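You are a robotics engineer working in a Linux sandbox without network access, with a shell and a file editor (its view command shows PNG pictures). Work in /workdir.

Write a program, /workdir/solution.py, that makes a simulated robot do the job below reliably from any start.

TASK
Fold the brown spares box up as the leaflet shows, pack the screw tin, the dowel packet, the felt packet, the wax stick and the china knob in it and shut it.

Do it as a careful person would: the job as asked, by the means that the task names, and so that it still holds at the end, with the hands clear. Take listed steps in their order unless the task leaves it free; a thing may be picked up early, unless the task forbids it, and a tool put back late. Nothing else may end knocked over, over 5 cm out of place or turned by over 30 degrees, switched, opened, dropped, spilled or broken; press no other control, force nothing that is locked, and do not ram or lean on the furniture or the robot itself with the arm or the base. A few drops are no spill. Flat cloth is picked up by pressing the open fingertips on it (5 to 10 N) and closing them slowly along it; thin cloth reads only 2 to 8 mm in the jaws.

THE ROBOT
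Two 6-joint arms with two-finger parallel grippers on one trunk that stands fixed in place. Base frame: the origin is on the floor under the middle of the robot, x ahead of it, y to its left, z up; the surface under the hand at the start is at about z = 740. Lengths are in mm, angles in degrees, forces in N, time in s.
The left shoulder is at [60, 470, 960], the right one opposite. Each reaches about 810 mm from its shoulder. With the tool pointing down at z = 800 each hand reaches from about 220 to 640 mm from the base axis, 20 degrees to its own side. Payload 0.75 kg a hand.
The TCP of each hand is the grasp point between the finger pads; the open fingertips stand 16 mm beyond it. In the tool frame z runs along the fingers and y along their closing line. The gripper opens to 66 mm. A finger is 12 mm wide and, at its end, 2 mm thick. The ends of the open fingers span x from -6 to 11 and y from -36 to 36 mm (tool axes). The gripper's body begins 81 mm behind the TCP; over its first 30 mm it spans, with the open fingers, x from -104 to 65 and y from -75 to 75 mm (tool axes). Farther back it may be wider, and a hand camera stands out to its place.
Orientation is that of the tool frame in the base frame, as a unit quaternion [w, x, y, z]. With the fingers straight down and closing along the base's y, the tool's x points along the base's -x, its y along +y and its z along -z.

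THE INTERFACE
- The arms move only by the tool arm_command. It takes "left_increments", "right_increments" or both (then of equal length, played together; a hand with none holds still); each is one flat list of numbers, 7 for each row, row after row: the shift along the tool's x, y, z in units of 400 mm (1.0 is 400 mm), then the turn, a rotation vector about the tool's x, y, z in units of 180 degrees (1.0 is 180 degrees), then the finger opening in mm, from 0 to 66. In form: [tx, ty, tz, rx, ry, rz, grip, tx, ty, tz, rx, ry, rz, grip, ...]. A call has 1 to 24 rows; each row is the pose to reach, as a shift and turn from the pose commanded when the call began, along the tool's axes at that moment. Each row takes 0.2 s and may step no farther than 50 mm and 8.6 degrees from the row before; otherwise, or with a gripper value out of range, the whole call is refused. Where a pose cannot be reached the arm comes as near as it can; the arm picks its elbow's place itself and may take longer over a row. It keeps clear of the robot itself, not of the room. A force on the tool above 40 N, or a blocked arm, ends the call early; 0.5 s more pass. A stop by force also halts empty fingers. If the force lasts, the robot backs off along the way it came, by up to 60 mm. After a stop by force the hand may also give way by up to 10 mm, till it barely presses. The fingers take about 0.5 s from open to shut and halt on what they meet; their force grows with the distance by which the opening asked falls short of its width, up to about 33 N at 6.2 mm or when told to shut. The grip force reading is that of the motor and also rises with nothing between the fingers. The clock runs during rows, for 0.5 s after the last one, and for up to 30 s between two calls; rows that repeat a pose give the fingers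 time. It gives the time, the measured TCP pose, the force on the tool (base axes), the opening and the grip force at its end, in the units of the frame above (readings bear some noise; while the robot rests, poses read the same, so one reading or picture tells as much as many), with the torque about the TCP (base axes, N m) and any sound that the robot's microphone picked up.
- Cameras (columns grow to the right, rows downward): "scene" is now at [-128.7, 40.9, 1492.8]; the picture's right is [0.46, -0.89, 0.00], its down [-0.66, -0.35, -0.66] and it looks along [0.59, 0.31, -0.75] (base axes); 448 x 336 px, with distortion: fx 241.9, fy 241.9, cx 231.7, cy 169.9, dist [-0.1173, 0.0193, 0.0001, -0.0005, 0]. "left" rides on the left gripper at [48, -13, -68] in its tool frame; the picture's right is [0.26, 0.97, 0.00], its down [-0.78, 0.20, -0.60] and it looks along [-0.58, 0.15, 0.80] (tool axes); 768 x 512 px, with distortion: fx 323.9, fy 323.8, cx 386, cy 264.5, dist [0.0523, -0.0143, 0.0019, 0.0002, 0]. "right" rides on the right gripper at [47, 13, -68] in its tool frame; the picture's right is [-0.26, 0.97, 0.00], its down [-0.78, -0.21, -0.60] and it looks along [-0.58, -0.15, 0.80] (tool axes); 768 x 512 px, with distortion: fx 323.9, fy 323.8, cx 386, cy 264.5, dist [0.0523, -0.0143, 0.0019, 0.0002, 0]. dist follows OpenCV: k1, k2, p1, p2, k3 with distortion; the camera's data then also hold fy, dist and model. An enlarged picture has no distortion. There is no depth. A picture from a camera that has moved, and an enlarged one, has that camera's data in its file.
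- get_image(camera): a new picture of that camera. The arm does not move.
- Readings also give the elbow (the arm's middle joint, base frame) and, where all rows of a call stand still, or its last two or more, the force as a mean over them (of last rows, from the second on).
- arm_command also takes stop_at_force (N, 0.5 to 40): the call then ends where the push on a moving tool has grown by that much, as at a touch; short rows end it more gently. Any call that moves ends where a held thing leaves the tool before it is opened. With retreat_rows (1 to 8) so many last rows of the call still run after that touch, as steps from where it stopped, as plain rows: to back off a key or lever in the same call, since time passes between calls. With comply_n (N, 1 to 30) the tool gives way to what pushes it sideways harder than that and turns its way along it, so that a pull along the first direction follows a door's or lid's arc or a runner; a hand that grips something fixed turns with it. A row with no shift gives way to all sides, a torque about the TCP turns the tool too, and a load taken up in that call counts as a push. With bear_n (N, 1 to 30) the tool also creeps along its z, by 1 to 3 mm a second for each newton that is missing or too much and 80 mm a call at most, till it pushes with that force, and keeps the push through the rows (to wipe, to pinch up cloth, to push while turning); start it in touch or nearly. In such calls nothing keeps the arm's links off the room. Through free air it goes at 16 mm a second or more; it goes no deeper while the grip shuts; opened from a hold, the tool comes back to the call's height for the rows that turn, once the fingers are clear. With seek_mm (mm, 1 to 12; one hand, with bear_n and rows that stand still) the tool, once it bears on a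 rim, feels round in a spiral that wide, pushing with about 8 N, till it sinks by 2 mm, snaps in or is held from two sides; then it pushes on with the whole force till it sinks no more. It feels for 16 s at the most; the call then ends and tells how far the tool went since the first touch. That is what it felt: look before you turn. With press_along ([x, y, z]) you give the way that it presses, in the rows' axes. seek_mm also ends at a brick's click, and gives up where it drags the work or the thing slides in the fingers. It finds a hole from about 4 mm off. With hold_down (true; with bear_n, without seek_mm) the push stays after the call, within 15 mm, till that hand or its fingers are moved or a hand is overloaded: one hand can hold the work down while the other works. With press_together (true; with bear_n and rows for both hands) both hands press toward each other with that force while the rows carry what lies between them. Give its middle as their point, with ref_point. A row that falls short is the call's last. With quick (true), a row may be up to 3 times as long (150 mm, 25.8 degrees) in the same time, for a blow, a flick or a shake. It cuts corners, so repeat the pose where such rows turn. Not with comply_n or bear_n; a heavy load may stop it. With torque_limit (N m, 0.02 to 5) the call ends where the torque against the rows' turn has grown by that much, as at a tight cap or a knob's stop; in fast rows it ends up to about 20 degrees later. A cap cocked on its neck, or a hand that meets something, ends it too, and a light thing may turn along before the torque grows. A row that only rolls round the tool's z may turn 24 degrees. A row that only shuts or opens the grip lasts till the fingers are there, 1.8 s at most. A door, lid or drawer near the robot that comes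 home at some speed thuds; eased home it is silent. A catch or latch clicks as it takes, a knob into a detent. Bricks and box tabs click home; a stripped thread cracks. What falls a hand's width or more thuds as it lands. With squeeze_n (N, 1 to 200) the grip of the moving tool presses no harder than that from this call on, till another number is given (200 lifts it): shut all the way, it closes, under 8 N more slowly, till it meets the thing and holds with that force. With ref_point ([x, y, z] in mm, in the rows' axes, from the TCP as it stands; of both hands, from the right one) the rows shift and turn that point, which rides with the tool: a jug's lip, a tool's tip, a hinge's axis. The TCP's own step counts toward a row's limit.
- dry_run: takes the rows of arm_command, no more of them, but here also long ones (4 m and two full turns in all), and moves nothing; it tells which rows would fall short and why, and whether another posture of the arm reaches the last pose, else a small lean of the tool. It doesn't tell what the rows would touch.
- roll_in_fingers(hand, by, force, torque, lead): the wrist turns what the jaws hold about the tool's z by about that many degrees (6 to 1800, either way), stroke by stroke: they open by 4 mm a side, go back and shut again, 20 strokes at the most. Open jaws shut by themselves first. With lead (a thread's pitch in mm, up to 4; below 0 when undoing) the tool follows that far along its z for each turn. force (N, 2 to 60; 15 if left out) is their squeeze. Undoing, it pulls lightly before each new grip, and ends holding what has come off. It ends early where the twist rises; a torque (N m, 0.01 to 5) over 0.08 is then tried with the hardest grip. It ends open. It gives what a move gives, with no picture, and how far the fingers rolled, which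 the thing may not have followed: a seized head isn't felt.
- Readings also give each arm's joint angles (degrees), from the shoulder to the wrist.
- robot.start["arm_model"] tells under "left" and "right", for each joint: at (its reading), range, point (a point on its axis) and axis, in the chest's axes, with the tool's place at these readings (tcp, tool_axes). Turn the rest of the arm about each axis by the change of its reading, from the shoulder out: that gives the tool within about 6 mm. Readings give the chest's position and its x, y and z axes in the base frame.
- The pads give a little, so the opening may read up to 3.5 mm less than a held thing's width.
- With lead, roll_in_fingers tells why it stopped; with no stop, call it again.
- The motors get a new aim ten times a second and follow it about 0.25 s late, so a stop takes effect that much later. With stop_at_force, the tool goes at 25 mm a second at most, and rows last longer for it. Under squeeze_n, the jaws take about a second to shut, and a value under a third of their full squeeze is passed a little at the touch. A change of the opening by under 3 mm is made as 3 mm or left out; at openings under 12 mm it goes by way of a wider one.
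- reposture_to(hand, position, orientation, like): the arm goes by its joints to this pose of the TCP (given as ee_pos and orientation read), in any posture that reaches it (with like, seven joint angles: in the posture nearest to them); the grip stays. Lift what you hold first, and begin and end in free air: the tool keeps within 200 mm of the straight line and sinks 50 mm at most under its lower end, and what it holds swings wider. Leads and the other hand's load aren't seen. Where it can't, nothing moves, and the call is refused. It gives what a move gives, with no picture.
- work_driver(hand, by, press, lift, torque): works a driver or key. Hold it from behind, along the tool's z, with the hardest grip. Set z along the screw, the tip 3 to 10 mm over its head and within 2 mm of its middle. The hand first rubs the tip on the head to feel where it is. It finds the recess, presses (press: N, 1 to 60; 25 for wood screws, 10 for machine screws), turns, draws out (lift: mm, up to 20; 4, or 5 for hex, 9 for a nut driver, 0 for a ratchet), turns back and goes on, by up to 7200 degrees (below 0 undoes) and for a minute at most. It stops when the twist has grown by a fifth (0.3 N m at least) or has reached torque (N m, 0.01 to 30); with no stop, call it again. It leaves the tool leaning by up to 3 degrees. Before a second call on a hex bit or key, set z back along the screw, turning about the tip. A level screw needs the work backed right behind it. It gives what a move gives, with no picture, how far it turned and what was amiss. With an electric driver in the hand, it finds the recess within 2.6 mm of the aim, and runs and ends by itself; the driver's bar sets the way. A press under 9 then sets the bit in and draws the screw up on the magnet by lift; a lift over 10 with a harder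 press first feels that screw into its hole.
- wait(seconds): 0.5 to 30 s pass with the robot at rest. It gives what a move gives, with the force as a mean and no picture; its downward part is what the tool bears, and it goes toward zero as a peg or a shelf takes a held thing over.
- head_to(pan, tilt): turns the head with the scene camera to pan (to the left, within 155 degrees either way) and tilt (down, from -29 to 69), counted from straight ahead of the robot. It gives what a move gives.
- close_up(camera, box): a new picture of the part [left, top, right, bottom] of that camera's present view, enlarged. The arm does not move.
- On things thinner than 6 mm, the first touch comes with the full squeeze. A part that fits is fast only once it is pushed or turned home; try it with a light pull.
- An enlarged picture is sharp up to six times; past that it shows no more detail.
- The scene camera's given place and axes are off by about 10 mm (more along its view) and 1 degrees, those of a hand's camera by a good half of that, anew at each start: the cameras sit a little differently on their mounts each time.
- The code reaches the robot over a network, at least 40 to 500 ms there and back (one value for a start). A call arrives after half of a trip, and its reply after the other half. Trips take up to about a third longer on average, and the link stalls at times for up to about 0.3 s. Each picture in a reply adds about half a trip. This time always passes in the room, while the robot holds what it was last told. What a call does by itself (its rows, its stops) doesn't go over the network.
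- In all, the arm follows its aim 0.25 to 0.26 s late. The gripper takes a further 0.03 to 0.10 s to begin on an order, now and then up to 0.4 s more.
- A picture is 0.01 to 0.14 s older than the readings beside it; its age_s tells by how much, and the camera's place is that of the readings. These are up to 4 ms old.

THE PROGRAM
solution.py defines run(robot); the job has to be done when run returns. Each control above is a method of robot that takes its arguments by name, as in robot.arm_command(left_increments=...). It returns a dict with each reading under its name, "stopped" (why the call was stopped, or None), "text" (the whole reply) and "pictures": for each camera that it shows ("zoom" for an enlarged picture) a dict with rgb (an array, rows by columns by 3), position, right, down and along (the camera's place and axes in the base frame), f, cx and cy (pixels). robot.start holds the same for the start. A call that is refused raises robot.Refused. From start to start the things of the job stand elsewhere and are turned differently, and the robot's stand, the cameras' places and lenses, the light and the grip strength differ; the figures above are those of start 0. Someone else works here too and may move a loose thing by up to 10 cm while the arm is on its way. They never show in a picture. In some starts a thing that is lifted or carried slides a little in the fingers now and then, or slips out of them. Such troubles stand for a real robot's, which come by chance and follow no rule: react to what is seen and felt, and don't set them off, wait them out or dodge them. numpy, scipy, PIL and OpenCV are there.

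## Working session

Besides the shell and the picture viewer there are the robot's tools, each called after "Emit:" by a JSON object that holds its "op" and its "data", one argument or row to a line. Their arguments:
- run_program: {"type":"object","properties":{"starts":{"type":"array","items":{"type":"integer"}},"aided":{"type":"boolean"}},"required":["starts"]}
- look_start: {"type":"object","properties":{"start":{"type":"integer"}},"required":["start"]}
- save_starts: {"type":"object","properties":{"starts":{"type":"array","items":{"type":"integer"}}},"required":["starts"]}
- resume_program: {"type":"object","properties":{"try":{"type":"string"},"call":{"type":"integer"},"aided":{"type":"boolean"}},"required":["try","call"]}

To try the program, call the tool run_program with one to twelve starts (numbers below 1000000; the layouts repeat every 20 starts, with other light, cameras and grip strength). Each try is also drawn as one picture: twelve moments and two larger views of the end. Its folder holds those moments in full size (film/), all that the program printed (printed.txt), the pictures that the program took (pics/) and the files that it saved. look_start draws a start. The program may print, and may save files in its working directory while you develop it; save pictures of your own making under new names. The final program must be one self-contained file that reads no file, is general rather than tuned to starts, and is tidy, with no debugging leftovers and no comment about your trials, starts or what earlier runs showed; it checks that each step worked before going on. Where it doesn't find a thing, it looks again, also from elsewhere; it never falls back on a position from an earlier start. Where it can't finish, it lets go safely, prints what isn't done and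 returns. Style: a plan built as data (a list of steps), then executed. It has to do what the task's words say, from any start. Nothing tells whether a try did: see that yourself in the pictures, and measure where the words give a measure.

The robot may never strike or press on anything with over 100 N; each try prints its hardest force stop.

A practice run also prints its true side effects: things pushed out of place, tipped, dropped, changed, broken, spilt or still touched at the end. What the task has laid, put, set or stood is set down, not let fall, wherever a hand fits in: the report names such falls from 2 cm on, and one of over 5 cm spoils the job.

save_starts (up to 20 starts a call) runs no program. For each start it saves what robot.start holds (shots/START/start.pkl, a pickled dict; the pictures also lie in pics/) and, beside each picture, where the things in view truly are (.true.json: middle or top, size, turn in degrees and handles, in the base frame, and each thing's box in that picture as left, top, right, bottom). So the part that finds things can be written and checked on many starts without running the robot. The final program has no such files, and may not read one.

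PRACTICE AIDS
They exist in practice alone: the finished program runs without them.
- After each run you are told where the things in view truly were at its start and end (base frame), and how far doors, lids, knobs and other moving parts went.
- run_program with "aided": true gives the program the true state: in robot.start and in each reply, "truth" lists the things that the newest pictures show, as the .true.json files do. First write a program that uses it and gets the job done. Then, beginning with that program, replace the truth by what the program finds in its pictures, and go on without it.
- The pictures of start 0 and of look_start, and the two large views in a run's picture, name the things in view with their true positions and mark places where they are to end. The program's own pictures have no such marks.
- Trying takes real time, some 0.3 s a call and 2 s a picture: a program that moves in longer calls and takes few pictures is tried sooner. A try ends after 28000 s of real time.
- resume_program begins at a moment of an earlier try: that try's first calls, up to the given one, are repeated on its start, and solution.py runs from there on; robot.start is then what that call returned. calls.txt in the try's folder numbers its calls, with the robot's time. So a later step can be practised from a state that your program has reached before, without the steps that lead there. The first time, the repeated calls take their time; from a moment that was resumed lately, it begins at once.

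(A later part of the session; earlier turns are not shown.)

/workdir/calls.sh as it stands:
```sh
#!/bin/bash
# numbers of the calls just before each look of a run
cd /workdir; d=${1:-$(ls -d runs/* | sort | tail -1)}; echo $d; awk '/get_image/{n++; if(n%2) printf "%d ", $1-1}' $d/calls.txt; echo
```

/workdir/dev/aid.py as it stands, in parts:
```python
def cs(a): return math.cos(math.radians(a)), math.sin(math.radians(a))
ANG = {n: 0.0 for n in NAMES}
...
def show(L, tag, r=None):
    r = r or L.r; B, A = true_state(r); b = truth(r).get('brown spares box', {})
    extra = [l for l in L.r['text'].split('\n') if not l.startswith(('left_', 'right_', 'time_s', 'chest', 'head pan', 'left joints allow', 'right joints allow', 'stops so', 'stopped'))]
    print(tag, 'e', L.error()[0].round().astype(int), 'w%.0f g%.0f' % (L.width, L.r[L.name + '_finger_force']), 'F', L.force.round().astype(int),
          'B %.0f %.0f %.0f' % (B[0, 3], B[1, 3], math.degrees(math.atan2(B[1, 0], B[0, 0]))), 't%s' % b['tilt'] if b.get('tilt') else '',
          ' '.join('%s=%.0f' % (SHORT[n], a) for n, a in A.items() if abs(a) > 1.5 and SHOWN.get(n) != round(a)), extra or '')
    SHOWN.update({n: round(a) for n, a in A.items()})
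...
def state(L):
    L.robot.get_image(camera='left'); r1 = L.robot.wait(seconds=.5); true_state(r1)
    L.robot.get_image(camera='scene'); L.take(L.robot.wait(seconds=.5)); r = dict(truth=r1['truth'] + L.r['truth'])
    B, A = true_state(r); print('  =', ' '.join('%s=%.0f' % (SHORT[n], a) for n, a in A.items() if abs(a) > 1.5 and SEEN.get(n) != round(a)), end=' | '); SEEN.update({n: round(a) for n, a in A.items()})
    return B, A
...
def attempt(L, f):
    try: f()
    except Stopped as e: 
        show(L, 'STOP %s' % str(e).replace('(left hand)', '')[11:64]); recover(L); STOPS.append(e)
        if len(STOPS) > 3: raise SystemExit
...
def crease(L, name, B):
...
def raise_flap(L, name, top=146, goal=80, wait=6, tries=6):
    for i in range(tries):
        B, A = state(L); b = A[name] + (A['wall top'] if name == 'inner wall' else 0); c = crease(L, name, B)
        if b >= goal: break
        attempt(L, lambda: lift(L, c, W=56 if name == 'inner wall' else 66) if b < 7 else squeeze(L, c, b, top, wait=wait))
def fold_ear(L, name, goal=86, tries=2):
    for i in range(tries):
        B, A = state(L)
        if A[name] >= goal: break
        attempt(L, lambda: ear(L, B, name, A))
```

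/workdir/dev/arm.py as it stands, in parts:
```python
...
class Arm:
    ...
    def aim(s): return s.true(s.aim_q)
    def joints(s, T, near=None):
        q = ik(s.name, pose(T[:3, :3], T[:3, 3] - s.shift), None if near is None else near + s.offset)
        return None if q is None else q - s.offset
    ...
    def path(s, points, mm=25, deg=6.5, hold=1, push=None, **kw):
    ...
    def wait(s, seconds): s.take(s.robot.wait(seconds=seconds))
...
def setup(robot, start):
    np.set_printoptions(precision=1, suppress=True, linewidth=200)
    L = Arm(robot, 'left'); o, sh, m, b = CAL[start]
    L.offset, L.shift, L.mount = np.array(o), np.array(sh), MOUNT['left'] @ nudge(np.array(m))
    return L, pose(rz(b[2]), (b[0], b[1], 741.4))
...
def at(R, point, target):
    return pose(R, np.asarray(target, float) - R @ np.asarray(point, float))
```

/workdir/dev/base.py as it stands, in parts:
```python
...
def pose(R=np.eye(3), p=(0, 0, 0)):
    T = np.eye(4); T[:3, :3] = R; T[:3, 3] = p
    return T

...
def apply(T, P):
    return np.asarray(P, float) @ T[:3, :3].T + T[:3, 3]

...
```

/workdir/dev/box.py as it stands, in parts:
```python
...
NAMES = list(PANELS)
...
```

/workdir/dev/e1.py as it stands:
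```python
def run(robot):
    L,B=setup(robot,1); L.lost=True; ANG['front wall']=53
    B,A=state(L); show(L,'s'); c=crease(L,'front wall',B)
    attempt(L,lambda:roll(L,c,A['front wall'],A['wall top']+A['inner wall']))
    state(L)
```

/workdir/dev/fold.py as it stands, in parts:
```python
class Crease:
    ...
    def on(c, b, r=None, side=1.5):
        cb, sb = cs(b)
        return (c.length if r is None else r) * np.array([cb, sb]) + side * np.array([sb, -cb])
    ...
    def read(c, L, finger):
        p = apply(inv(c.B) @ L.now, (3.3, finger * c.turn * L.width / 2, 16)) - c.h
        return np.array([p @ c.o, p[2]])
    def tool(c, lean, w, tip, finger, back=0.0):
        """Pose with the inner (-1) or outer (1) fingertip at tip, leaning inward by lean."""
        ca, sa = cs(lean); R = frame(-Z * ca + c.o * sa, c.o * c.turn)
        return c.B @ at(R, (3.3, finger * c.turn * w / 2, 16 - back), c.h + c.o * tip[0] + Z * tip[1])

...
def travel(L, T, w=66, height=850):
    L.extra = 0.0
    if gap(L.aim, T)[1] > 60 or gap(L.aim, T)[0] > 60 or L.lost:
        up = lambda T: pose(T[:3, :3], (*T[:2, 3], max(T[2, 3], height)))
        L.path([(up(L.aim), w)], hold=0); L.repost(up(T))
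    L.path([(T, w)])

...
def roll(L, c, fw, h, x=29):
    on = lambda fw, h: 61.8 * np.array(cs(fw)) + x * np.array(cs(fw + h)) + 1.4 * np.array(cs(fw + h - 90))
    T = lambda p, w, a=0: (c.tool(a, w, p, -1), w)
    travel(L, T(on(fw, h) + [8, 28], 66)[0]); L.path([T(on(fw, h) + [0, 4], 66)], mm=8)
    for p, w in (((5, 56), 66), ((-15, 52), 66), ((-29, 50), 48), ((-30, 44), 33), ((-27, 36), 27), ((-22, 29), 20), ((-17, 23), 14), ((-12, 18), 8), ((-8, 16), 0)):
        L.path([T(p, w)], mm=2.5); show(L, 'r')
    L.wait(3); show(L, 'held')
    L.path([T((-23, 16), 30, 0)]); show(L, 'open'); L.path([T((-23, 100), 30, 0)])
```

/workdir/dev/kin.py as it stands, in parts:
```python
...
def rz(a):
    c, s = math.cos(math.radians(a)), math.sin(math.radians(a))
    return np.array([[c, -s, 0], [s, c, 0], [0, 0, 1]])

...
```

Emit:
{"op": "resume_program", "data": {
  "try": "041_start1",
  "call": 484,
  "aided": true
}}

```text
start 1: the program ran to its end; ended at 821 s after 18 calls; force stops 1, the hardest at 46 N; side effects: none; picture: runs/046_start1/film.png
truly, at the start (base frame, mm): brown spares box middle [451.0, 396.0, 741.0], turned 6.0 degrees; screw tin middle [453.0, 96.0, 753.0], turned -96.0 degrees; brown spares box inside top [451.0, 397.0, 743.0], turned 6.0 degrees; dowel packet middle [359.0, 80.0, 753.0], turned -90.0 degrees; felt packet middle [442.0, 12.0, 752.0], turned -104.0 degrees; wax stick middle [347.0, -35.0, 752.0], turned -101.0 degrees; china knob middle [437.0, -66.0, 756.0], turned -96.0 degrees; flat grey tray middle [399.0, 18.0, 745.0], turned -96.0 degrees; brown spares box inner wall middle [469.0, 226.0, 741.0], turned to -0.0 degrees (shut 90.0, open 0.0); brown spares box left front ear middle [339.0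, 276.0, 741.0], turned to -0.0 degrees (shut 90.0, open 0.0); brown spares box wall top middle [466.0, 256.0, 741.0], turned to -0.0 degrees (shut 90.0, open 0.0); brown spares box left side middle [328.0, 383.0, 741.0], turned to 0.0 degrees (shut 90.0, open 0.0); brown spares box front wall middle [463.0, 287.0, 741.0], turned to -0.0 degrees (shut 90.0, open 0.0); brown spares box left back ear middle [317.0, 490.0, 741.0], turned to 0.0 degrees (shut 90.0, open 0.0)
truly, at the end (base frame, mm): brown spares box middle [413.0, 441.0, 742.0], turned 5.0 degrees; screw tin middle [453.0, 96.0, 753.0], turned -96.0 degrees; brown spares box inside top [413.0, 442.0, 743.0], turned 5.0 degrees; dowel packet middle [359.0, 80.0, 753.0], turned -90.0 degrees; felt packet middle [442.0, 12.0, 752.0], turned -104.0 degrees; wax stick middle [347.0, -35.0, 752.0], turned -101.0 degrees; china knob middle [437.0, -66.0, 756.0], turned -96.0 degrees; brown spares box inner wall middle [421.0, 343.0, 809.0], turned to 85.1 degrees (shut 90.0, open 0.0); brown spares box wall top middle [422.0, 325.0, 788.0], turned to 1.4 degrees (shut 90.0, open 0.0); brown spares box left front ear middle [348.0, 353.0, 773.0], turned to 82.2 degrees (shut 90.0, open 0.0); brown spares box left side middle [313.0, 433.0, 769.0], turned to 81.5 degrees (shut 90.0, open 0.0); brown spares box right side middle [513.0, 449.0, 769.0], turned to 81.4 degrees (shut 90.0, open 0.0); brown spares box left back ear middle [336.0, 514.0, 773.0], turned to 88.2 degrees (shut 90.0, open 0.0); brown spares box right back ear middle [478.0, 525.0, 773.0], turned to 89.6 degrees (shut 90.0, open 0.0); brown spares box back wall middle [404.0, 550.0, 741.0], turned to -0.0 degrees (shut 90.0, open 0.0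); flat grey tray middle [399.0, 18.0, 745.0], turned -96.0 degrees
truly, parts that move: brown spares box inner wall turns from 90 (shut) to 0 (open) degrees: -0 at the start, -0 to 109.4 on the way, 85.1 at the end; brown spares box left front ear turns from 90 (shut) to 0 (open) degrees: -0 at the start, -0 to 118.4 on the way, 82.2 at the end; brown spares box wall top turns from 90 (shut) to 0 (open) degrees: -0 at the start, -0 to 3.2 on the way, 1.4 at the end; brown spares box left side turns from 90 (shut) to 0 (open) degrees: 0 at the start, 0 to 90.8 on the way, 81.5 at the end; brown spares box front wall turns from 90 (shut) to 0 (open) degrees: -0 at the start, -0 to -0 on the way, -0 at the end; brown spares box left back ear turns from 90 (shut) to 0 (open) degrees: 0 at the start, 0 to 88.3 on the way, 88.2 at the end; brown spares box right side turns from 90 (shut) to 0 (open) degrees: 81.4 at the start, 81.4 to 92.1 on the way, 81.4 at the end; brown spares box right back ear turns from 90 (shut) to 0 (open) degrees: 89.6 at the start, 89.6 to 89.6 on the way, 89.6 at the end
  = ls=82 rs=81 lfe=82 lbe=88 rbe=90 fw=53 iw=85 | s e [1 0 1] w66 g0 F [ 0  0 -2] B 410 440 4  ls=82 rs=81 lfe=82 lbe=88 rbe=90 fw=53 iw=85 
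r e [ 2 -3  4] w65 g0 F [-1 -3 14] B 410 440 4  lfe=81 fw=51 wt=2 iw=108 
r e [ 2 -2  8] w66 g0 F [-1 -2  7] B 411 441 4  ls=85 rs=85 lfe=110 fw=71 
r e [ 3 -2  5] w47 g0 F [ 3 -3  2] B 411 441 5  ls=91 rs=92 lfe=118 fw=81 wt=3 
r e [ 4 -4 10] w37 g9 F [-4 -3 28] B 412 441 5  ls=87 lfe=95 fw=82 iw=109 
STOP row 5 : the force on the tool passed its limit at 46  e [0 0 0] w37 g2 F [ 0 -1  4] B 413 439 5  ls=84 lfe=88 fw=83 
  =  |
```

```bash
cd /workdir && python3 - <<'E'
s=open('dev/fold.py').read()
a=s.index('    for p, w in (((5, 56)')
s=s[:a]+'''    for s, z, w, a in ((65, 58, 62, -12), (26, 56, 42, -12), (4, 54, 38, -12), (-6, 53, 38, -12), (-12, 48, 36, -10), (-15, 42, 32, -6), (-17, 35, 26, -3), (-18, 28, 19, 0), (-18, 22, 13, 0), (-18, 18, 8, 0), (-18, 16, 0, 0)):
        L.path([T((s - max(w, 8) * cs(a)[0], z), w, a)], mm=2.5); show(L, 'r')
    L.wait(3); show(L, 'held')
    L.path([T((-38, 16), 30, 0)]); show(L, 'open'); L.path([T((-38, 100), 30, 0)])
'''
s=s.replace("travel(L, T(on(fw, h) + [8, 28], 66)[0]); L.path([T(on(fw, h) + [0, 4], 66)], mm=8)","travel(L, T(on(fw, h) + [8, 28], 66, -12)[0]); L.path([T(on(fw, h) + [0, 4], 66, -12)], mm=8)")
open('dev/fold.py','w').write(s)
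E
./b.sh base.py kin.py vis.py box.py arm.py aid.py fold.py e1.py
```

```text
(no output)
```

Emit:
{"op": "resume_program", "data": {
  "try": "041_start1",
  "call": 484,
  "aided": true
}}

```text
start 1: the program ran to its end; ended at 824 s after 20 calls; force stops 1, the hardest at 47 N; side effects: none; picture: runs/047_start1/film.png
truly, at the start (base frame, mm): brown spares box middle [451.0, 396.0, 741.0], turned 6.0 degrees; screw tin middle [453.0, 96.0, 753.0], turned -96.0 degrees; brown spares box inside top [451.0, 397.0, 743.0], turned 6.0 degrees; dowel packet middle [359.0, 80.0, 753.0], turned -90.0 degrees; felt packet middle [442.0, 12.0, 752.0], turned -104.0 degrees; wax stick middle [347.0, -35.0, 752.0], turned -101.0 degrees; china knob middle [437.0, -66.0, 756.0], turned -96.0 degrees; flat grey tray middle [399.0, 18.0, 745.0], turned -96.0 degrees; brown spares box inner wall middle [469.0, 226.0, 741.0], turned to -0.0 degrees (shut 90.0, open 0.0); brown spares box left front ear middle [339.0, 276.0, 741.0], turned to -0.0 degrees (shut 90.0, open 0.0); brown spares box wall top middle [466.0, 256.0, 741.0], turned to -0.0 degrees (shut 90.0, open 0.0); brown spares box left side middle [328.0, 383.0, 741.0], turned to 0.0 degrees (shut 90.0, open 0.0); brown spares box front wall middle [463.0, 287.0, 741.0], turned to -0.0 degrees (shut 90.0, open 0.0); brown spares box left back ear middle [317.0, 490.0, 741.0], turned to 0.0 degrees (shut 90.0, open 0.0)
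truly, at the end (base frame, mm): brown spares box middle [412.0, 461.0, 742.0], turned 5.0 degrees; screw tin middle [453.0, 96.0, 753.0], turned -96.0 degrees; brown spares box inside top [412.0, 463.0, 743.0], turned 5.0 degrees; dowel packet middle [359.0, 80.0, 753.0], turned -90.0 degrees; felt packet middle [442.0, 12.0, 752.0], turned -104.0 degrees; wax stick middle [347.0, -35.0, 752.0], turned -101.0 degrees; china knob middle [437.0, -66.0, 756.0], turned -96.0 degrees; brown spares box inner wall middle [420.0, 364.0, 809.0], turned to 85.1 degrees (shut 90.0, open 0.0); brown spares box wall top middle [422.0, 345.0, 788.0], turned to 1.5 degrees (shut 90.0, open 0.0); brown spares box left front ear middle [347.0, 373.0, 773.0], turned to 82.2 degrees (shut 90.0, open 0.0); brown spares box left side middle [312.0, 453.0, 769.0], turned to 81.5 degrees (shut 90.0, open 0.0); brown spares box right side middle [512.0, 469.0, 769.0], turned to 81.4 degrees (shut 90.0, open 0.0); brown spares box left back ear middle [334.0, 534.0, 773.0], turned to 88.2 degrees (shut 90.0, open 0.0); brown spares box right back ear middle [477.0, 545.0, 773.0], turned to 89.6 degrees (shut 90.0, open 0.0); brown spares box back wall middle [403.0, 570.0, 742.0], turned to 0.0 degrees (shut 90.0, open 0.0); flat grey tray middle [399.0, 18.0, 745.0], turned -96.0 degrees
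truly, parts that move: brown spares box inner wall turns from 90 (shut) to 0 (open) degrees: -0 at the start, -0 to 107.4 on the way, 85.1 at the end; brown spares box left front ear turns from 90 (shut) to 0 (open) degrees: -0 at the start, -0 to 119.1 on the way, 82.2 at the end; brown spares box wall top turns from 90 (shut) to 0 (open) degrees: -0 at the start, -0 to 2.8 on the way, 1.5 at the end; brown spares box left side turns from 90 (shut) to 0 (open) degrees: 0 at the start, 0 to 91 on the way, 81.5 at the end; brown spares box front wall turns from 90 (shut) to 0 (open) degrees: -0 at the start, -0 to -0 on the way, -0 at the end; brown spares box left back ear turns from 90 (shut) to 0 (open) degrees: 0 at the start, 0 to 88.3 on the way, 88.2 at the end; brown spares box right side turns from 90 (shut) to 0 (open) degrees: 81.4 at the start, 81.4 to 92 on the way, 81.4 at the end; brown spares box right back ear turns from 90 (shut) to 0 (open) degrees: 89.6 at the start, 89.6 to 89.6 on the way, 89.6 at the end
  = ls=82 rs=81 lfe=82 lbe=88 rbe=90 fw=53 iw=85 | s e [1 0 1] w66 g0 F [ 0  0 -2] B 410 440 4  ls=82 rs=81 lfe=82 lbe=88 rbe=90 fw=53 iw=85 
r e [ 0 -2  3] w63 g0 F [-1 -4 10] B 410 440 4  fw=54 wt=2 iw=107 
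r e [ 2 -2  4] w43 g0 F [ 3 -4  2] B 411 443 4  ls=83 rs=83 lfe=105 fw=70 
r e [ 2 -1  4] w37 g0 F [ 2 -1  2] B 411 447 4  ls=86 rs=86 lfe=110 fw=78 wt=3 iw=106 
r e [ 2 -2  3] w37 g0 F [ 2 -3  4] B 411 453 4  ls=87 rs=88 lfe=109 fw=82 
r e [ 2 -3  5] w38 g1 F [ 2 -3  4] B 411 453 4  ls=90 rs=90 lfe=116 fw=87 
r e [ 3 -2 10] w37 g10 F [-3 -2 13] B 411 453 4  ls=91 rs=92 lfe=119 fw=89 iw=107 
STOP row 4 : the force on the tool passed its limit at 47  e [0 0 0] w38 g4 F [-1 -1  2] B 411 453 5  ls=83 lfe=89 fw=88 wt=2 
  =  |
```

```bash
cd /workdir && cat > dev/e1.py <<'E'
def run(robot):
    L,B=setup(robot,1); L.lost=True
    for n in NAMES[1:3]: raise_flap(L,n,150,86,6,5)
    for n in NAMES[3:7]: fold_ear(L,n,78)
    raise_flap(L,'inner wall',146,82,4,6)
    raise_flap(L,'front wall',86,45,4,4)
    state(L)
E
./b.sh base.py kin.py vis.py box.py arm.py aid.py fold.py e1.py
```

```text
(no output)
```

Emit:
{"op": "run_program", "data": {
  "starts": [1],
  "aided": true
}}

```text
start 1: the program ran to its end; ended at 743 s after 471 calls; force stops 0; side effects: none; picture: runs/048_start1/film.png
truly, at the start (base frame, mm): brown spares box middle [451.0, 396.0, 741.0], turned 6.0 degrees; screw tin middle [453.0, 96.0, 753.0], turned -96.0 degrees; brown spares box inside top [451.0, 397.0, 743.0], turned 6.0 degrees; dowel packet middle [359.0, 80.0, 753.0], turned -90.0 degrees; felt packet middle [442.0, 12.0, 752.0], turned -104.0 degrees; wax stick middle [347.0, -35.0, 752.0], turned -101.0 degrees; china knob middle [437.0, -66.0, 756.0], turned -96.0 degrees; flat grey tray middle [399.0, 18.0, 745.0], turned -96.0 degrees; brown spares box inner wall middle [469.0, 226.0, 741.0], turned to -0.0 degrees (shut 90.0, open 0.0); brown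 spares box left front ear middle [339.0, 276.0, 741.0], turned to -0.0 degrees (shut 90.0, open 0.0); brown spares box wall top middle [466.0, 256.0, 741.0], turned to -0.0 degrees (shut 90.0, open 0.0); brown spares box left side middle [328.0, 383.0, 741.0], turned to 0.0 degrees (shut 90.0, open 0.0); brown spares box front wall middle [463.0, 287.0, 741.0], turned to -0.0 degrees (shut 90.0, open 0.0); brown spares box left back ear middle [317.0, 490.0, 741.0], turned to 0.0 degrees (shut 90.0, open 0.0)
truly, at the end (base frame, mm): brown spares box middle [467.0, 450.0, 742.0], turned -10.0 degrees; screw tin middle [453.0, 96.0, 753.0], turned -96.0 degrees; brown spares box inside top [467.0, 451.0, 743.0], turned -10.0 degrees; dowel packet middle [359.0, 80.0, 753.0], turned -90.0 degrees; felt packet middle [442.0, 12.0, 752.0], turned -104.0 degrees; wax stick middle [347.0, -35.0, 752.0], turned -101.0 degrees; china knob middle [437.0, -66.0, 756.0], turned -96.0 degrees; brown spares box inner wall middle [449.0, 349.0, 808.0], turned to 83.9 degrees (shut 90.0, open 0.0); brown spares box wall top middle [446.0, 332.0, 786.0], turned to 1.1 degrees (shut 90.0, open 0.0); brown spares box left front ear middle [380.0, 382.0, 775.0], turned to 82.7 degrees (shut 90.0, open 0.0); brown spares box left side middle [366.0, 468.0, 768.0], turned to 76.9 degrees (shut 90.0, open 0.0); brown spares box right side middle [567.0, 432.0, 769.0], turned to 78.9 degrees (shut 90.0, open 0.0); brown spares box left back ear middle [408.0, 542.0, 775.0], turned to 85.1 degrees (shut 90.0, open 0.0); brown spares box right back ear middle [554.0, 519.0, 774.0], turned to 80.2 degrees (shut 90.0, open 0.0); brown spares box back wall middle [486.0, 557.0, 741.0],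 turned to -0.0 degrees (shut 90.0, open 0.0); flat grey tray middle [399.0, 18.0, 745.0], turned -96.0 degrees
truly, parts that move: brown spares box inner wall turns from 90 (shut) to 0 (open) degrees: -0 at the start, -0 to 145 on the way, 83.9 at the end; brown spares box left front ear turns from 90 (shut) to 0 (open) degrees: -0 at the start, -37.9 to 141.2 on the way, 82.7 at the end; brown spares box wall top turns from 90 (shut) to 0 (open) degrees: -0 at the start, -0.3 to 12.1 on the way, 1.1 at the end; brown spares box left side turns from 90 (shut) to 0 (open) degrees: 0 at the start, 0 to 149.2 on the way, 76.9 at the end; brown spares box front wall turns from 90 (shut) to 0 (open) degrees: -0 at the start, -8.5 to 89.5 on the way, 49.9 at the end; brown spares box left back ear turns from 90 (shut) to 0 (open) degrees: 0 at the start, -37.9 to 143.9 on the way, 85.1 at the end; brown spares box back wall turns from 90 (shut) to 0 (open) degrees: -0 at the start, -0.7 to -0 on the way, -0 at the end; brown spares box left lid wing turns from 90 (shut) to 0 (open) degrees: 0 at the start, 0 to 0.2 on the way, 0.2 at the end
  =  | lifted e [-5  0 -1] w56 g5 F [-8 -1 19] B 455 396 6  ls=49 
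  = ls=24 | sq80 e [-1  0  1] w52 g4 F [-7 -1 23] B 463 398 7  ls=79 
  = ls=42 | sq121 e [-5  1 -1] w22 g0 F [-9 -1 23] B 466 399 7  ls=123 
  = ls=68 | sq150 e [-6 -1  0] w22 g0 F [-12  -1  24] B 473 400 8  ls=144 lfe=-23 lbe=-23 
  = ls=84 lfe=-9 lbe=-9 | sq150 e [-4  0  0] w29 g1 F [-7  0 22] B 477 400 8  ls=149 lfe=-38 lbe=-38 
  = ls=89 lfe=-18 lbe=-18 | lifted e [0 0 0] w56 g5 F [ 8  0 14] B 473 400 8  ls=88 rs=48 lfe=-18 lbe=-18 
  = ls=88 rs=24 | sq80 e [-1  0  1] w52 g3 F [ 8  1 18] B 465 400 7  rs=81 
  = rs=44 | sq149 e [0 1 2] w14 g8 F [ 9 -1 20] B 457 400 7  rs=143 rfe=-18 rbe=-18 
  = rs=84 rfe=-3 rbe=-3 | STOP row 14 : the held thing left the tool; the commanded  e [0 0 0] w29 g3 F [1 0 6] B 451 400 7  rfe=-17 rbe=-17 
  = rs=85 rfe=-4 rbe=-4 | sq150 e [-1  0  0] w27 g4 F [ 7  2 16] B 428 398 5  rs=146 rfe=-26 rbe=-4 
  = rs=86 rfe=-9 rbe=-9 | ear135 e [-4 -6  0] w66 g0 F [-6 -4 22] B 475 414 -9  ls=92 rs=86 lfe=72 rfe=-9 rbe=-9 
  = ls=89 lfe=40 | ear150 e [1 2 0] w37 g0 F [ 0  1 20] B 477 420 -9  ls=82 lfe=140 
  = ls=74 lfe=83 lbe=-16 | ear141 e [-1 -2  0] w64 g0 F [ 1 -3 20] B 474 422 -10  ls=75 rs=83 lfe=83 rfe=139 lbe=-16 
  = ls=75 rs=80 rfe=80 |   =  | ear126 e [-3  1 -1] w64 g0 F [-1  2 25] B 469 427 -9  ls=91 rs=80 rfe=80 lbe=132 
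  = ls=86 lbe=78 | ear148 e [-1  1  0] w24 g0 F [-1  0 21] B 468 426 -9  ls=83 lbe=144 
  = ls=76 lfe=82 lbe=86 | ear138 e [-2  2 -1] w64 g0 F [ 3  2 21] B 465 425 -9  ls=76 rs=82 lfe=82 lbe=85 rbe=137 
  = rs=79 lbe=85 rbe=80 |   =  | lifted e [-1 -3  1] w51 g6 F [ 0 -4 16] B 464 425 -9  rs=79 rbe=80 wt=8 iw=36 
  = iw=15 | sq69 e [ 0 -2  1] w55 g4 F [ 1 -6 20] B 465 430 -9  iw=60 
  = iw=30 | sq121 e [-1  0  0] w19 g0 F [ 0 -5 20] B 464 433 -9  wt=10 iw=114 
  = iw=64 | sq145 e [-1  0  0] w21 g0 F [ 0 -4 20] B 464 434 -9  wt=9 iw=145 
  = iw=85 |   =  | lifted e [-2 -1  0] w60 g8 F [-2 -2 17] B 465 440 -10  fw=43 wt=3 iw=91 
  = fw=20 | sq68 e [ 0 -1  1] w58 g4 F [-1 -3 21] B 465 442 -10  lfe=83 rfe=84 fw=68 iw=85 
  = lfe=83 fw=36 | sq86 e [-1  0  0] w48 g0 F [-3 -3 21] B 467 448 -10  ls=77 lfe=92 rfe=90 fw=90 iw=84 
  = ls=77 rfe=90 fw=50 iw=84 |   =  |
```

```bash
cd /workdir && python3 - <<'E'
s=open('dev/fold.py').read()
a=s.index('    for s, z, w, a in ((65'); b=s.index('):\n',a)
s=s[:a]+'    for s, z, w, a in ((65, 57, 62, -12), (40, 50, 48, -12), (38, 60, 46, -12), (20, 55, 40, -12), (0, 53, 38, -12), (-10, 51, 38, -12), (-14, 46, 36, -10), (-16, 41, 32, -6), (-17, 35, 26, -3), (-18, 28, 19, 0), (-18, 22, 13, 0), (-18, 18, 8, 0), (-18, 16, 0, 0)'+s[b:]
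open('dev/fold.py','w').write(s)
E
cat > dev/e1.py <<'E'
def run(robot):
    L,B=setup(robot,1); L.lost=True; ANG['front wall']=50
    B,A=state(L); show(L,'s'); c=crease(L,'front wall',B)
    attempt(L,lambda:roll(L,c,A['front wall'],A['wall top']+A['inner wall']))
    state(L)
E
./b.sh base.py kin.py vis.py box.py arm.py aid.py fold.py e1.py; ./calls.sh
```

```text
runs/048_start1
0 25 41 58 75 91 117 134 154 168 188 211 232 255 259 282 301 324 328 353 369 387 404 408 431 447 463 467 
```

Emit:
{"op": "resume_program", "data": {
  "try": "048_start1",
  "call": 463,
  "aided": true
}}

```text
start 1: the program ran to its end; ended at 771 s after 22 calls; force stops 0; side effects: none; picture: runs/049_start1/film.png
truly, at the start (base frame, mm): brown spares box middle [451.0, 396.0, 741.0], turned 6.0 degrees; screw tin middle [453.0, 96.0, 753.0], turned -96.0 degrees; brown spares box inside top [451.0, 397.0, 743.0], turned 6.0 degrees; dowel packet middle [359.0, 80.0, 753.0], turned -90.0 degrees; felt packet middle [442.0, 12.0, 752.0], turned -104.0 degrees; wax stick middle [347.0, -35.0, 752.0], turned -101.0 degrees; china knob middle [437.0, -66.0, 756.0], turned -96.0 degrees; flat grey tray middle [399.0, 18.0, 745.0], turned -96.0 degrees; brown spares box inner wall middle [469.0, 226.0, 741.0], turned to -0.0 degrees (shut 90.0, open 0.0); brown spares box left front ear middle [339.0, 276.0, 741.0], turned to -0.0 degrees (shut 90.0, open 0.0); brown spares box wall top middle [466.0, 256.0, 741.0], turned to -0.0 degrees (shut 90.0, open 0.0); brown spares box left side middle [328.0, 383.0, 741.0], turned to 0.0 degrees (shut 90.0, open 0.0); brown spares box front wall middle [463.0, 287.0, 741.0], turned to -0.0 degrees (shut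 90.0, open 0.0); brown spares box left back ear middle [317.0, 490.0, 741.0], turned to 0.0 degrees (shut 90.0, open 0.0)
truly, at the end (base frame, mm): brown spares box middle [476.0, 482.0, 742.0], turned -10.0 degrees; screw tin middle [453.0, 96.0, 753.0], turned -96.0 degrees; brown spares box inside top [476.0, 483.0, 743.0], turned -10.0 degrees; dowel packet middle [359.0, 80.0, 753.0], turned -90.0 degrees; felt packet middle [442.0, 12.0, 752.0], turned -104.0 degrees; wax stick middle [347.0, -35.0, 752.0], turned -101.0 degrees; china knob middle [437.0, -66.0, 756.0], turned -96.0 degrees; brown spares box inner wall middle [459.0, 382.0, 807.0], turned to 85.6 degrees (shut 90.0, open 0.0); brown spares box wall top middle [456.0, 364.0, 786.0], turned to 1.3 degrees (shut 90.0, open 0.0); brown spares box left front ear middle [396.0, 414.0, 769.0], turned to 86.5 degrees (shut 90.0, open 0.0); brown spares box left side middle [380.0, 498.0, 769.0], turned to 89.1 degrees (shut 90.0, open 0.0); brown spares box right side middle [572.0, 465.0, 769.0], turned to 86.8 degrees (shut 90.0, open 0.0); brown spares box left back ear middle [423.0, 573.0, 769.0], turned to 85.0 degrees (shut 90.0, open 0.0); brown spares box right back ear middle [558.0, 552.0, 771.0], turned to 80.1 degrees (shut 90.0, open 0.0); brown spares box back wall middle [494.0, 589.0, 742.0], turned to -0.0 degrees (shut 90.0, open 0.0); flat grey tray middle [399.0, 18.0, 745.0], turned -96.0 degrees
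truly, parts that move: brown spares box inner wall turns from 90 (shut) to 0 (open) degrees: -0 at the start, -0 to 145 on the way, 85.6 at the end; brown spares box left front ear turns from 90 (shut) to 0 (open) degrees: -0 at the start, -37.9 to 141.2 on the way, 86.5 at the end; brown spares box wall top turns from 90 (shut) to 0 (open) degrees: -0 at the start, -0.3 to 12.1 on the way, 1.3 at the end; brown spares box left side turns from 90 (shut) to 0 (open) degrees: 0 at the start, 0 to 149.2 on the way, 89.1 at the end; brown spares box front wall turns from 90 (shut) to 0 (open) degrees: -0 at the start, -8.5 to 89.5 on the way, 50 at the end; brown spares box left back ear turns from 90 (shut) to 0 (open) degrees: 0 at the start, -37.9 to 143.9 on the way, 85 at the end; brown spares box back wall turns from 90 (shut) to 0 (open) degrees: -0 at the start, -0.7 to -0 on the way, -0 at the end; brown spares box left lid wing turns from 90 (shut) to 0 (open) degrees: 0 at the start, 0 to 0.2 on the way, 0.2 at the end
  = ls=77 rs=79 lfe=83 rfe=80 lbe=85 rbe=80 fw=50 iw=84 | s e [1 0 1] w66 g0 F [ 1  1 -3] B 467 450 -10  ls=77 rs=79 lfe=83 rfe=80 lbe=85 rbe=80 fw=50 iw=84 
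r e [ 0 -4  4] w63 g0 F [-2 -3 16] B 467 451 -10  lfe=84 fw=52 wt=2 iw=105 
r e [ 2 -4 11] w48 g2 F [-8 -2 28] B 469 452 -10  ls=79 rs=80 lfe=99 fw=61 wt=3 iw=106 
r e [ 2 -2  2] w47 g0 F [0 0 1] B 470 454 -10  ls=80 lfe=90 fw=62 iw=104 
r e [ 2 -1  6] w42 g1 F [-1  0 11] B 470 456 -10  ls=81 rs=82 lfe=104 fw=72 
r e [ 3 -1  5] w39 g0 F [ 3 -2  2] B 472 464 -10  ls=84 rs=84 lfe=87 fw=75 iw=106 
r e [3 1 3] w39 g0 F [ 1 -1  6] B 473 469 -10  ls=85 rs=86 lfe=88 fw=80 iw=108 
r e [ 2 -1  2] w36 g1 F [ 1 -1  5] B 473 470 -10  ls=87 rs=87 lfe=89 fw=82 wt=4 iw=116 
r e [ 2 -1  1] w32 g1 F [1 1 2] B 473 472 -10  ls=89 rs=89 fw=86 iw=127 
STOP row 4 : the held thing left the tool; the commanded p e [0 0 0] w26 g1 F [0 0 2] B 472 470 -10  ls=90 rs=90 lfe=90 fw=89 wt=5 iw=135 
  = ls=89 rs=87 lfe=86 iw=86 |
```

```bash
cd /workdir && grep -h -o "held thing left the tool.\{0,160\}" runs/*/printed.txt | sort | uniq -c | sort -rn | awk '{$1=$1};1' | cut -c1-220 | tail -4; python3 - <<'E'
s=open('dev/fold.py').read()
s=s.replace("        L.path([T((s - max(w, 8) * cs(a)[0], z), w, a)], mm=2.5); show(L, 'r')","""        for again in range(3):
            try: L.path([(T((s - max(w, 8) * cs(a)[0], z), w, a)[0], max(0, w - 3 * (z < 45)))], mm=2.5, squeeze_n=8 if w > 20 else 20); break
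            except Stopped as e:
                print(L.r['stopped'])
                if 'held' not in str(e): raise
        show(L, 'r')""")
s=s.replace("((65, 57, 62, -12), (40, 50, 48, -12), (38, 60, 46, -12), (20, 55, 40, -12),","((65, 60, 62, -12), (40, 58, 48, -12), (20, 56, 40, -12),")
s=s.replace("L.path([T((-38, 16), 30, 0)]); show(L, 'open')","L.path([T((-38, 16), 30, 0)], squeeze_n=200); show(L, 'open')")
open('dev/fold.py','w').write(s)
E
./b.sh base.py kin.py vis.py box.py arm.py aid.py fold.py e1.py
```

```text
1 held thing left the tool; the commanded pose is now the
1 held thing left the tool; the commanded p e [0 0 0] w54 g1 F [0 0 3] B 428 407 4 rbe=89 iw=39
1 held thing left the tool; the commanded p e [0 0 0] w26 g1 F [0 0 2] B 472 470 -10 ls=90 rs=90 lfe=90 fw=89 wt=5 iw=135
1 held thing left the tool; the commanded e [0 0 0] w29 g3 F [1 0 6] B 451 400 7 rfe=-17 rbe=-17
```

Emit:
{"op": "resume_program", "data": {
  "try": "048_start1",
  "call": 463,
  "aided": true
}}

```text
start 1: the program ran to its end; ended at 777 s after 27 calls; force stops 0; side effects: spares front is still touched; spares inner is still touched; picture: runs/050_start1/film.png
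truly, at the start (base frame, mm): brown spares box middle [451.0, 396.0, 741.0], turned 6.0 degrees; screw tin middle [453.0, 96.0, 753.0], turned -96.0 degrees; brown spares box inside top [451.0, 397.0, 743.0], turned 6.0 degrees; dowel packet middle [359.0, 80.0, 753.0], turned -90.0 degrees; felt packet middle [442.0, 12.0, 752.0], turned -104.0 degrees; wax stick middle [347.0, -35.0, 752.0], turned -101.0 degrees; china knob middle [437.0, -66.0, 756.0], turned -96.0 degrees; flat grey tray middle [399.0, 18.0, 745.0], turned -96.0 degrees; brown spares box inner wall middle [469.0, 226.0, 741.0], turned to -0.0 degrees (shut 90.0, open 0.0); brown spares box left front ear middle [339.0, 276.0, 741.0], turned to -0.0 degrees (shut 90.0, open 0.0); brown spares box wall top middle [466.0, 256.0, 741.0], turned to -0.0 degrees (shut 90.0, open 0.0); brown spares box left side middle [328.0, 383.0, 741.0], turned to 0.0 degrees (shut 90.0, open 0.0); brown spares box front wall middle [463.0, 287.0, 741.0], turned to -0.0 degrees (shut 90.0, open 0.0); brown spares box left back ear middle [317.0, 490.0, 741.0], turned to 0.0 degrees (shut 90.0, open 0.0)
truly, at the end (base frame, mm): brown spares box middle [470.0, 452.0, 804.0], turned -10.0 degrees; screw tin middle [453.0, 96.0, 753.0], turned -96.0 degrees; brown spares box inside top [470.0, 454.0, 806.0], turned -10.0 degrees; dowel packet middle [359.0, 80.0, 753.0], turned -90.0 degrees; felt packet middle [442.0, 12.0, 752.0], turned -104.0 degrees; wax stick middle [347.0, -35.0, 752.0], turned -101.0 degrees; china knob middle [437.0, -66.0, 756.0], turned -96.0 degrees; brown spares box inner wall middle [459.0, 398.0, 856.0], turned to 112.7 degrees (shut 90.0, open 0.0); brown spares box front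 wall middle [456.0, 379.0, 850.0], turned to 87.8 degrees (shut 90.0, open 0.0); brown spares box wall top middle [457.0, 387.0, 879.0], turned to 36.4 degrees (shut 90.0, open 0.0); brown spares box left side middle [375.0, 474.0, 829.0], turned to 90.3 degrees (shut 90.0, open 0.0); brown spares box right side middle [565.0, 442.0, 834.0], turned to 90.1 degrees (shut 90.0, open 0.0); brown spares box left back ear middle [418.0, 547.0, 811.0], turned to 84.9 degrees (shut 90.0, open 0.0); brown spares box right back ear middle [551.0, 527.0, 814.0], turned to 80.1 degrees (shut 90.0, open 0.0); brown spares box back wall middle [488.0, 557.0, 781.0], turned to 1.3 degrees (shut 90.0, open 0.0); flat grey tray middle [399.0, 18.0, 745.0], turned -96.0 degrees
truly, parts that move: brown spares box inner wall turns from 90 (shut) to 0 (open) degrees: -0 at the start, -0 to 138.8 on the way, 112.7 at the end; brown spares box left front ear turns from 90 (shut) to 0 (open) degrees: -0 at the start, -0 to 115.8 on the way, 89.5 at the end; brown spares box wall top turns from 90 (shut) to 0 (open) degrees: -0 at the start, -0 to 59.1 on the way, 36.4 at the end; brown spares box left side turns from 90 (shut) to 0 (open) degrees: 0 at the start, 0 to 90.5 on the way, 90.3 at the end; brown spares box front wall turns from 90 (shut) to 0 (open) degrees: -0 at the start, -0 to 87.8 on the way, 87.8 at the end; brown spares box left back ear turns from 90 (shut) to 0 (open) degrees: 0 at the start, 0 to 85.1 on the way, 84.9 at the end; brown spares box right front ear turns from 90 (shut) to 0 (open) degrees: 80.5 at the start, 80.5 to 80.5 on the way, 80.5 at the end; brown spares box right side turns from 90 (shut) to 0 (open) degrees: 78.9 at the start, 78.9 to 90.5 on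 the way, 90.1 at the end
  = ls=77 rs=79 lfe=83 lbe=85 rbe=80 fw=50 iw=84 | s e [1 0 1] w66 g0 F [ 1  1 -3] B 467 450 -10  ls=77 rs=79 lfe=83 lbe=85 rbe=80 fw=50 iw=84 
r e [ 1 -2  2] w63 g0 F [ 0 -1  6] B 468 452 -10  fw=53 wt=3 iw=104 
r e [ 2 -1  5] w47 g0 F [ 1 -2  3] B 470 456 -10  ls=78 lfe=92 fw=58 iw=105 
r e [ 2 -3  6] w41 g0 F [ 3 -2  3] B 471 458 -10  ls=79 rs=80 lfe=104 fw=67 iw=104 
r e [ 2 -2  7] w38 g0 F [ 2 -2  1] B 472 463 -10  ls=84 rs=84 lfe=116 fw=76 
r e [3 0 3] w38 g0 F [ 2 -1  5] B 473 471 -10  ls=86 rs=86 lfe=90 fw=79 iw=110 
r e [ 2 -1  2] w35 g1 F [ 2 -2  5] B 473 471 -10  ls=88 rs=88 lfe=89 fw=81 wt=4 iw=117 
r e [2 0 2] w32 g7 F [-1 -1 10] B 473 471 -10  ls=90 rs=90 fw=83 iw=124 
r e [2 2 2] w28 g6 F [1 1 6] B 473 470 -10  lfe=90 fw=88 iw=132 
r e [3 3 7] w18 g8 F [-5  2 16] B 473 472 -10  fw=91 wt=13 iw=139 
r e [ 3  5 11] w16 g22 F [-6  6 22] B 473 472 -10  wt=22 iw=136 
r e [ 5  5 13] w13 g16 F [-6  7 24] B 474 471 -10  wt=37 iw=130 
r e [ 4 -1 11] w10 g22 F [-6  0 20] B 474 471 -10  wt=48 iw=126 
held e [ 4 -2 10] w8 g22 F [-3  0 20] B 474 471 -10  wt=59 iw=120 
open e [1 0 0] w30 g0 F [0 1 2] B 471 460 -10  fw=88 wt=40 iw=114 
  = ls=90 rs=90 lfe=90 fw=88 wt=36 iw=113 |
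```

```bash
cd /workdir && tail -12 runs/050_start1/calls.txt | cut -c1-80; cat >> dev/fold.py <<'E'

def seat(L, c):
    R = c.tool(0, 0, (0, 0), 1)[:3, :3]
    R = min((R @ rz(a) for a in (90, -90)), key=lambda R: abs(L.joints(pose(R, L.aim[:3, 3]))[5]))
    T = lambda s, z: at(R, (3.3, 0, 16), apply(c.B, c.h + c.o * s + Z * z))
    travel(L, T(-3, 80), 50); L.path([T(-3, 64)], mm=5)
    for s, z, f in ((-3.5, 60, 10), (-5, 58, 20), (-6, 56.5, 28)):
        L.path([T(s, z)], mm=1, push=-Z * f); show(L, 'p')
    L.wait(3); show(L, 'held'); L.path([T(-5, 80)]); show(L, 'up')

def pinch(L, c, z=14):
    T = lambda w, z: (c.tool(0, w, (-3.4 - w / 2, z), -1), w)
    travel(L, T(66, 75)[0]); L.path([T(66, z)], mm=8); L.path([T(30, z), T(14, z)], mm=3); show(L, 'c')
    L.path([T(0, z)], hold=4, squeeze_n=200); show(L, 'pinch'); L.path([T(66, z)]); L.path([T(66, 80)])
E
cat > dev/e1.py <<'E'
def run(robot):
    L,B=setup(robot,1); L.grip=0; L.sent=L.q.copy(); T=L.now
    L.path([(T,66)],hold=2,squeeze_n=200); L.path([pose(T[:3,:3],T[:3,3]+70*Z)]); L.lost=True
    B,A=state(L); show(L,'s'); c=crease(L,'front wall',B)
    attempt(L,lambda:seat(L,c))
    B,A=state(L); c=crease(L,'front wall',B)
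    attempt(L,lambda:pinch(L,c))
    state(L)
E
./b.sh base.py kin.py vis.py box.py arm.py aid.py fold.py e1.py
```

```text
479 761.6 s arm_command
480 763.1 s arm_command
481 764.5 s arm_command
482 765.8 s arm_command
483 767.3 s arm_command
484 770.9 s wait
485 772.0 s arm_command
486 774.1 s arm_command
487 774.3 s get_image
488 775.5 s wait
489 775.7 s get_image
490 776.9 s wait
```

Emit:
{"op": "resume_program", "data": {
  "try": "050_start1",
  "call": 484,
  "aided": true
}}

```text
start 1: the program ran to its end; ended at 810 s after 31 calls; force stops 0; side effects: none; picture: runs/051_start1/film.png
truly, at the start (base frame, mm): brown spares box middle [451.0, 396.0, 741.0], turned 6.0 degrees; screw tin middle [453.0, 96.0, 753.0], turned -96.0 degrees; brown spares box inside top [451.0, 397.0, 743.0], turned 6.0 degrees; dowel packet middle [359.0, 80.0, 753.0], turned -90.0 degrees; felt packet middle [442.0, 12.0, 752.0], turned -104.0 degrees; wax stick middle [347.0, -35.0, 752.0], turned -101.0 degrees; china knob middle [437.0, -66.0, 756.0], turned -96.0 degrees; flat grey tray middle [399.0, 18.0, 745.0], turned -96.0 degrees; brown spares box inner wall middle [469.0, 226.0, 741.0], turned to -0.0 degrees (shut 90.0, open 0.0); brown spares box left front ear middle [339.0, 276.0, 741.0], turned to -0.0 degrees (shut 90.0, open 0.0); brown spares box wall top middle [466.0, 256.0, 741.0], turned to -0.0 degrees (shut 90.0, open 0.0); brown spares box left side middle [328.0, 383.0, 741.0], turned to 0.0 degrees (shut 90.0, open 0.0); brown spares box front wall middle [463.0, 287.0, 741.0], turned to -0.0 degrees (shut 90.0, open 0.0); brown spares box left back ear middle [317.0, 490.0, 741.0], turned to 0.0 degrees (shut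 90.0, open 0.0)
truly, at the end (base frame, mm): brown spares box middle [478.0, 514.0, 742.0], turned -10.0 degrees; screw tin middle [453.0, 96.0, 753.0], turned -96.0 degrees; brown spares box inside top [478.0, 516.0, 743.0], turned -10.0 degrees; dowel packet middle [359.0, 80.0, 753.0], turned -90.0 degrees; felt packet middle [442.0, 12.0, 752.0], turned -104.0 degrees; wax stick middle [347.0, -35.0, 752.0], turned -101.0 degrees; china knob middle [437.0, -66.0, 756.0], turned -96.0 degrees; brown spares box inner wall middle [458.0, 402.0, 797.0], turned to 68.7 degrees (shut 90.0, open 0.0); brown spares box wall top middle [455.0, 386.0, 774.0], turned to 29.6 degrees (shut 90.0, open 0.0); brown spares box left front ear middle [397.0, 445.0, 770.0], turned to 82.8 degrees (shut 90.0, open 0.0); brown spares box right front ear middle [532.0, 420.0, 771.0], turned to 80.4 degrees (shut 90.0, open 0.0); brown spares box left side middle [382.0, 531.0, 769.0], turned to 88.3 degrees (shut 90.0, open 0.0); brown spares box right side middle [575.0, 497.0, 769.0], turned to 86.7 degrees (shut 90.0, open 0.0); brown spares box left back ear middle [425.0, 606.0, 770.0], turned to 84.9 degrees (shut 90.0, open 0.0); brown spares box right back ear middle [561.0, 584.0, 771.0], turned to 80.0 degrees (shut 90.0, open 0.0); brown spares box back wall middle [497.0, 622.0, 742.0], turned to 0.0 degrees (shut 90.0, open 0.0)
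truly, parts that move: brown spares box inner wall turns from 90 (shut) to 0 (open) degrees: -0 at the start, -0 to 138.8 on the way, 68.7 at the end; brown spares box left front ear turns from 90 (shut) to 0 (open) degrees: -0 at the start, -0 to 115.8 on the way, 82.8 at the end; brown spares box wall top turns from 90 (shut) to 0 (open) degrees: -0 at the start, -0 to 40.5 on the way, 29.6 at the end; brown spares box left side turns from 90 (shut) to 0 (open) degrees: 0 at the start, 0 to 90.5 on the way, 88.3 at the end; brown spares box front wall turns from 90 (shut) to 0 (open) degrees: -0 at the start, -0 to 90.6 on the way, 31.9 at the end; brown spares box left back ear turns from 90 (shut) to 0 (open) degrees: 0 at the start, 0 to 85.1 on the way, 84.9 at the end; brown spares box right front ear turns from 90 (shut) to 0 (open) degrees: 80.5 at the start, 80.4 to 111.5 on the way, 80.4 at the end; brown spares box right side turns from 90 (shut) to 0 (open) degrees: 78.9 at the start, 78.9 to 90.5 on the way, 86.7 at the end
  = ls=89 rs=87 lfe=87 lbe=85 rbe=80 fw=52 wt=28 iw=86 | s e [-1  1 -8] w65 g0 F [-1  0 -2] B 474 474 -10  ls=89 rs=87 lfe=87 lbe=85 rbe=80 fw=52 wt=28 iw=86 
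p e [-1 -1  0] w50 g0 F [0 0 9] B 474 474 -10  fw=53 wt=29 iw=88 
p e [-2  0 -1] w50 g0 F [-1 -2 21] B 474 475 -10  ls=90 rs=90 lfe=88 fw=52 iw=92 
p e [-2 -1  0] w50 g0 F [ 2 -2 24] B 474 475 -10  fw=53 
held e [-2 -1  0] w50 g0 F [ 0 -2 25] B 474 475 -10  lfe=91 
up e [ 0  0 -1] w50 g0 F [-1 -1 -2] B 472 476 -10  ls=89 rs=87 lfe=87 fw=52 iw=86 
  = rfe=85 wt=29 | c e [1 1 0] w28 g22 F [ 0  0 11] B 478 514 -10  ls=88 lfe=83 rfe=80 fw=31 wt=40 iw=58 
pinch e [1 1 0] w28 g22 F [ 0  0 12] B 478 514 -10   
  = ls=88 lfe=83 rfe=80 fw=33 wt=30 iw=69 |
```

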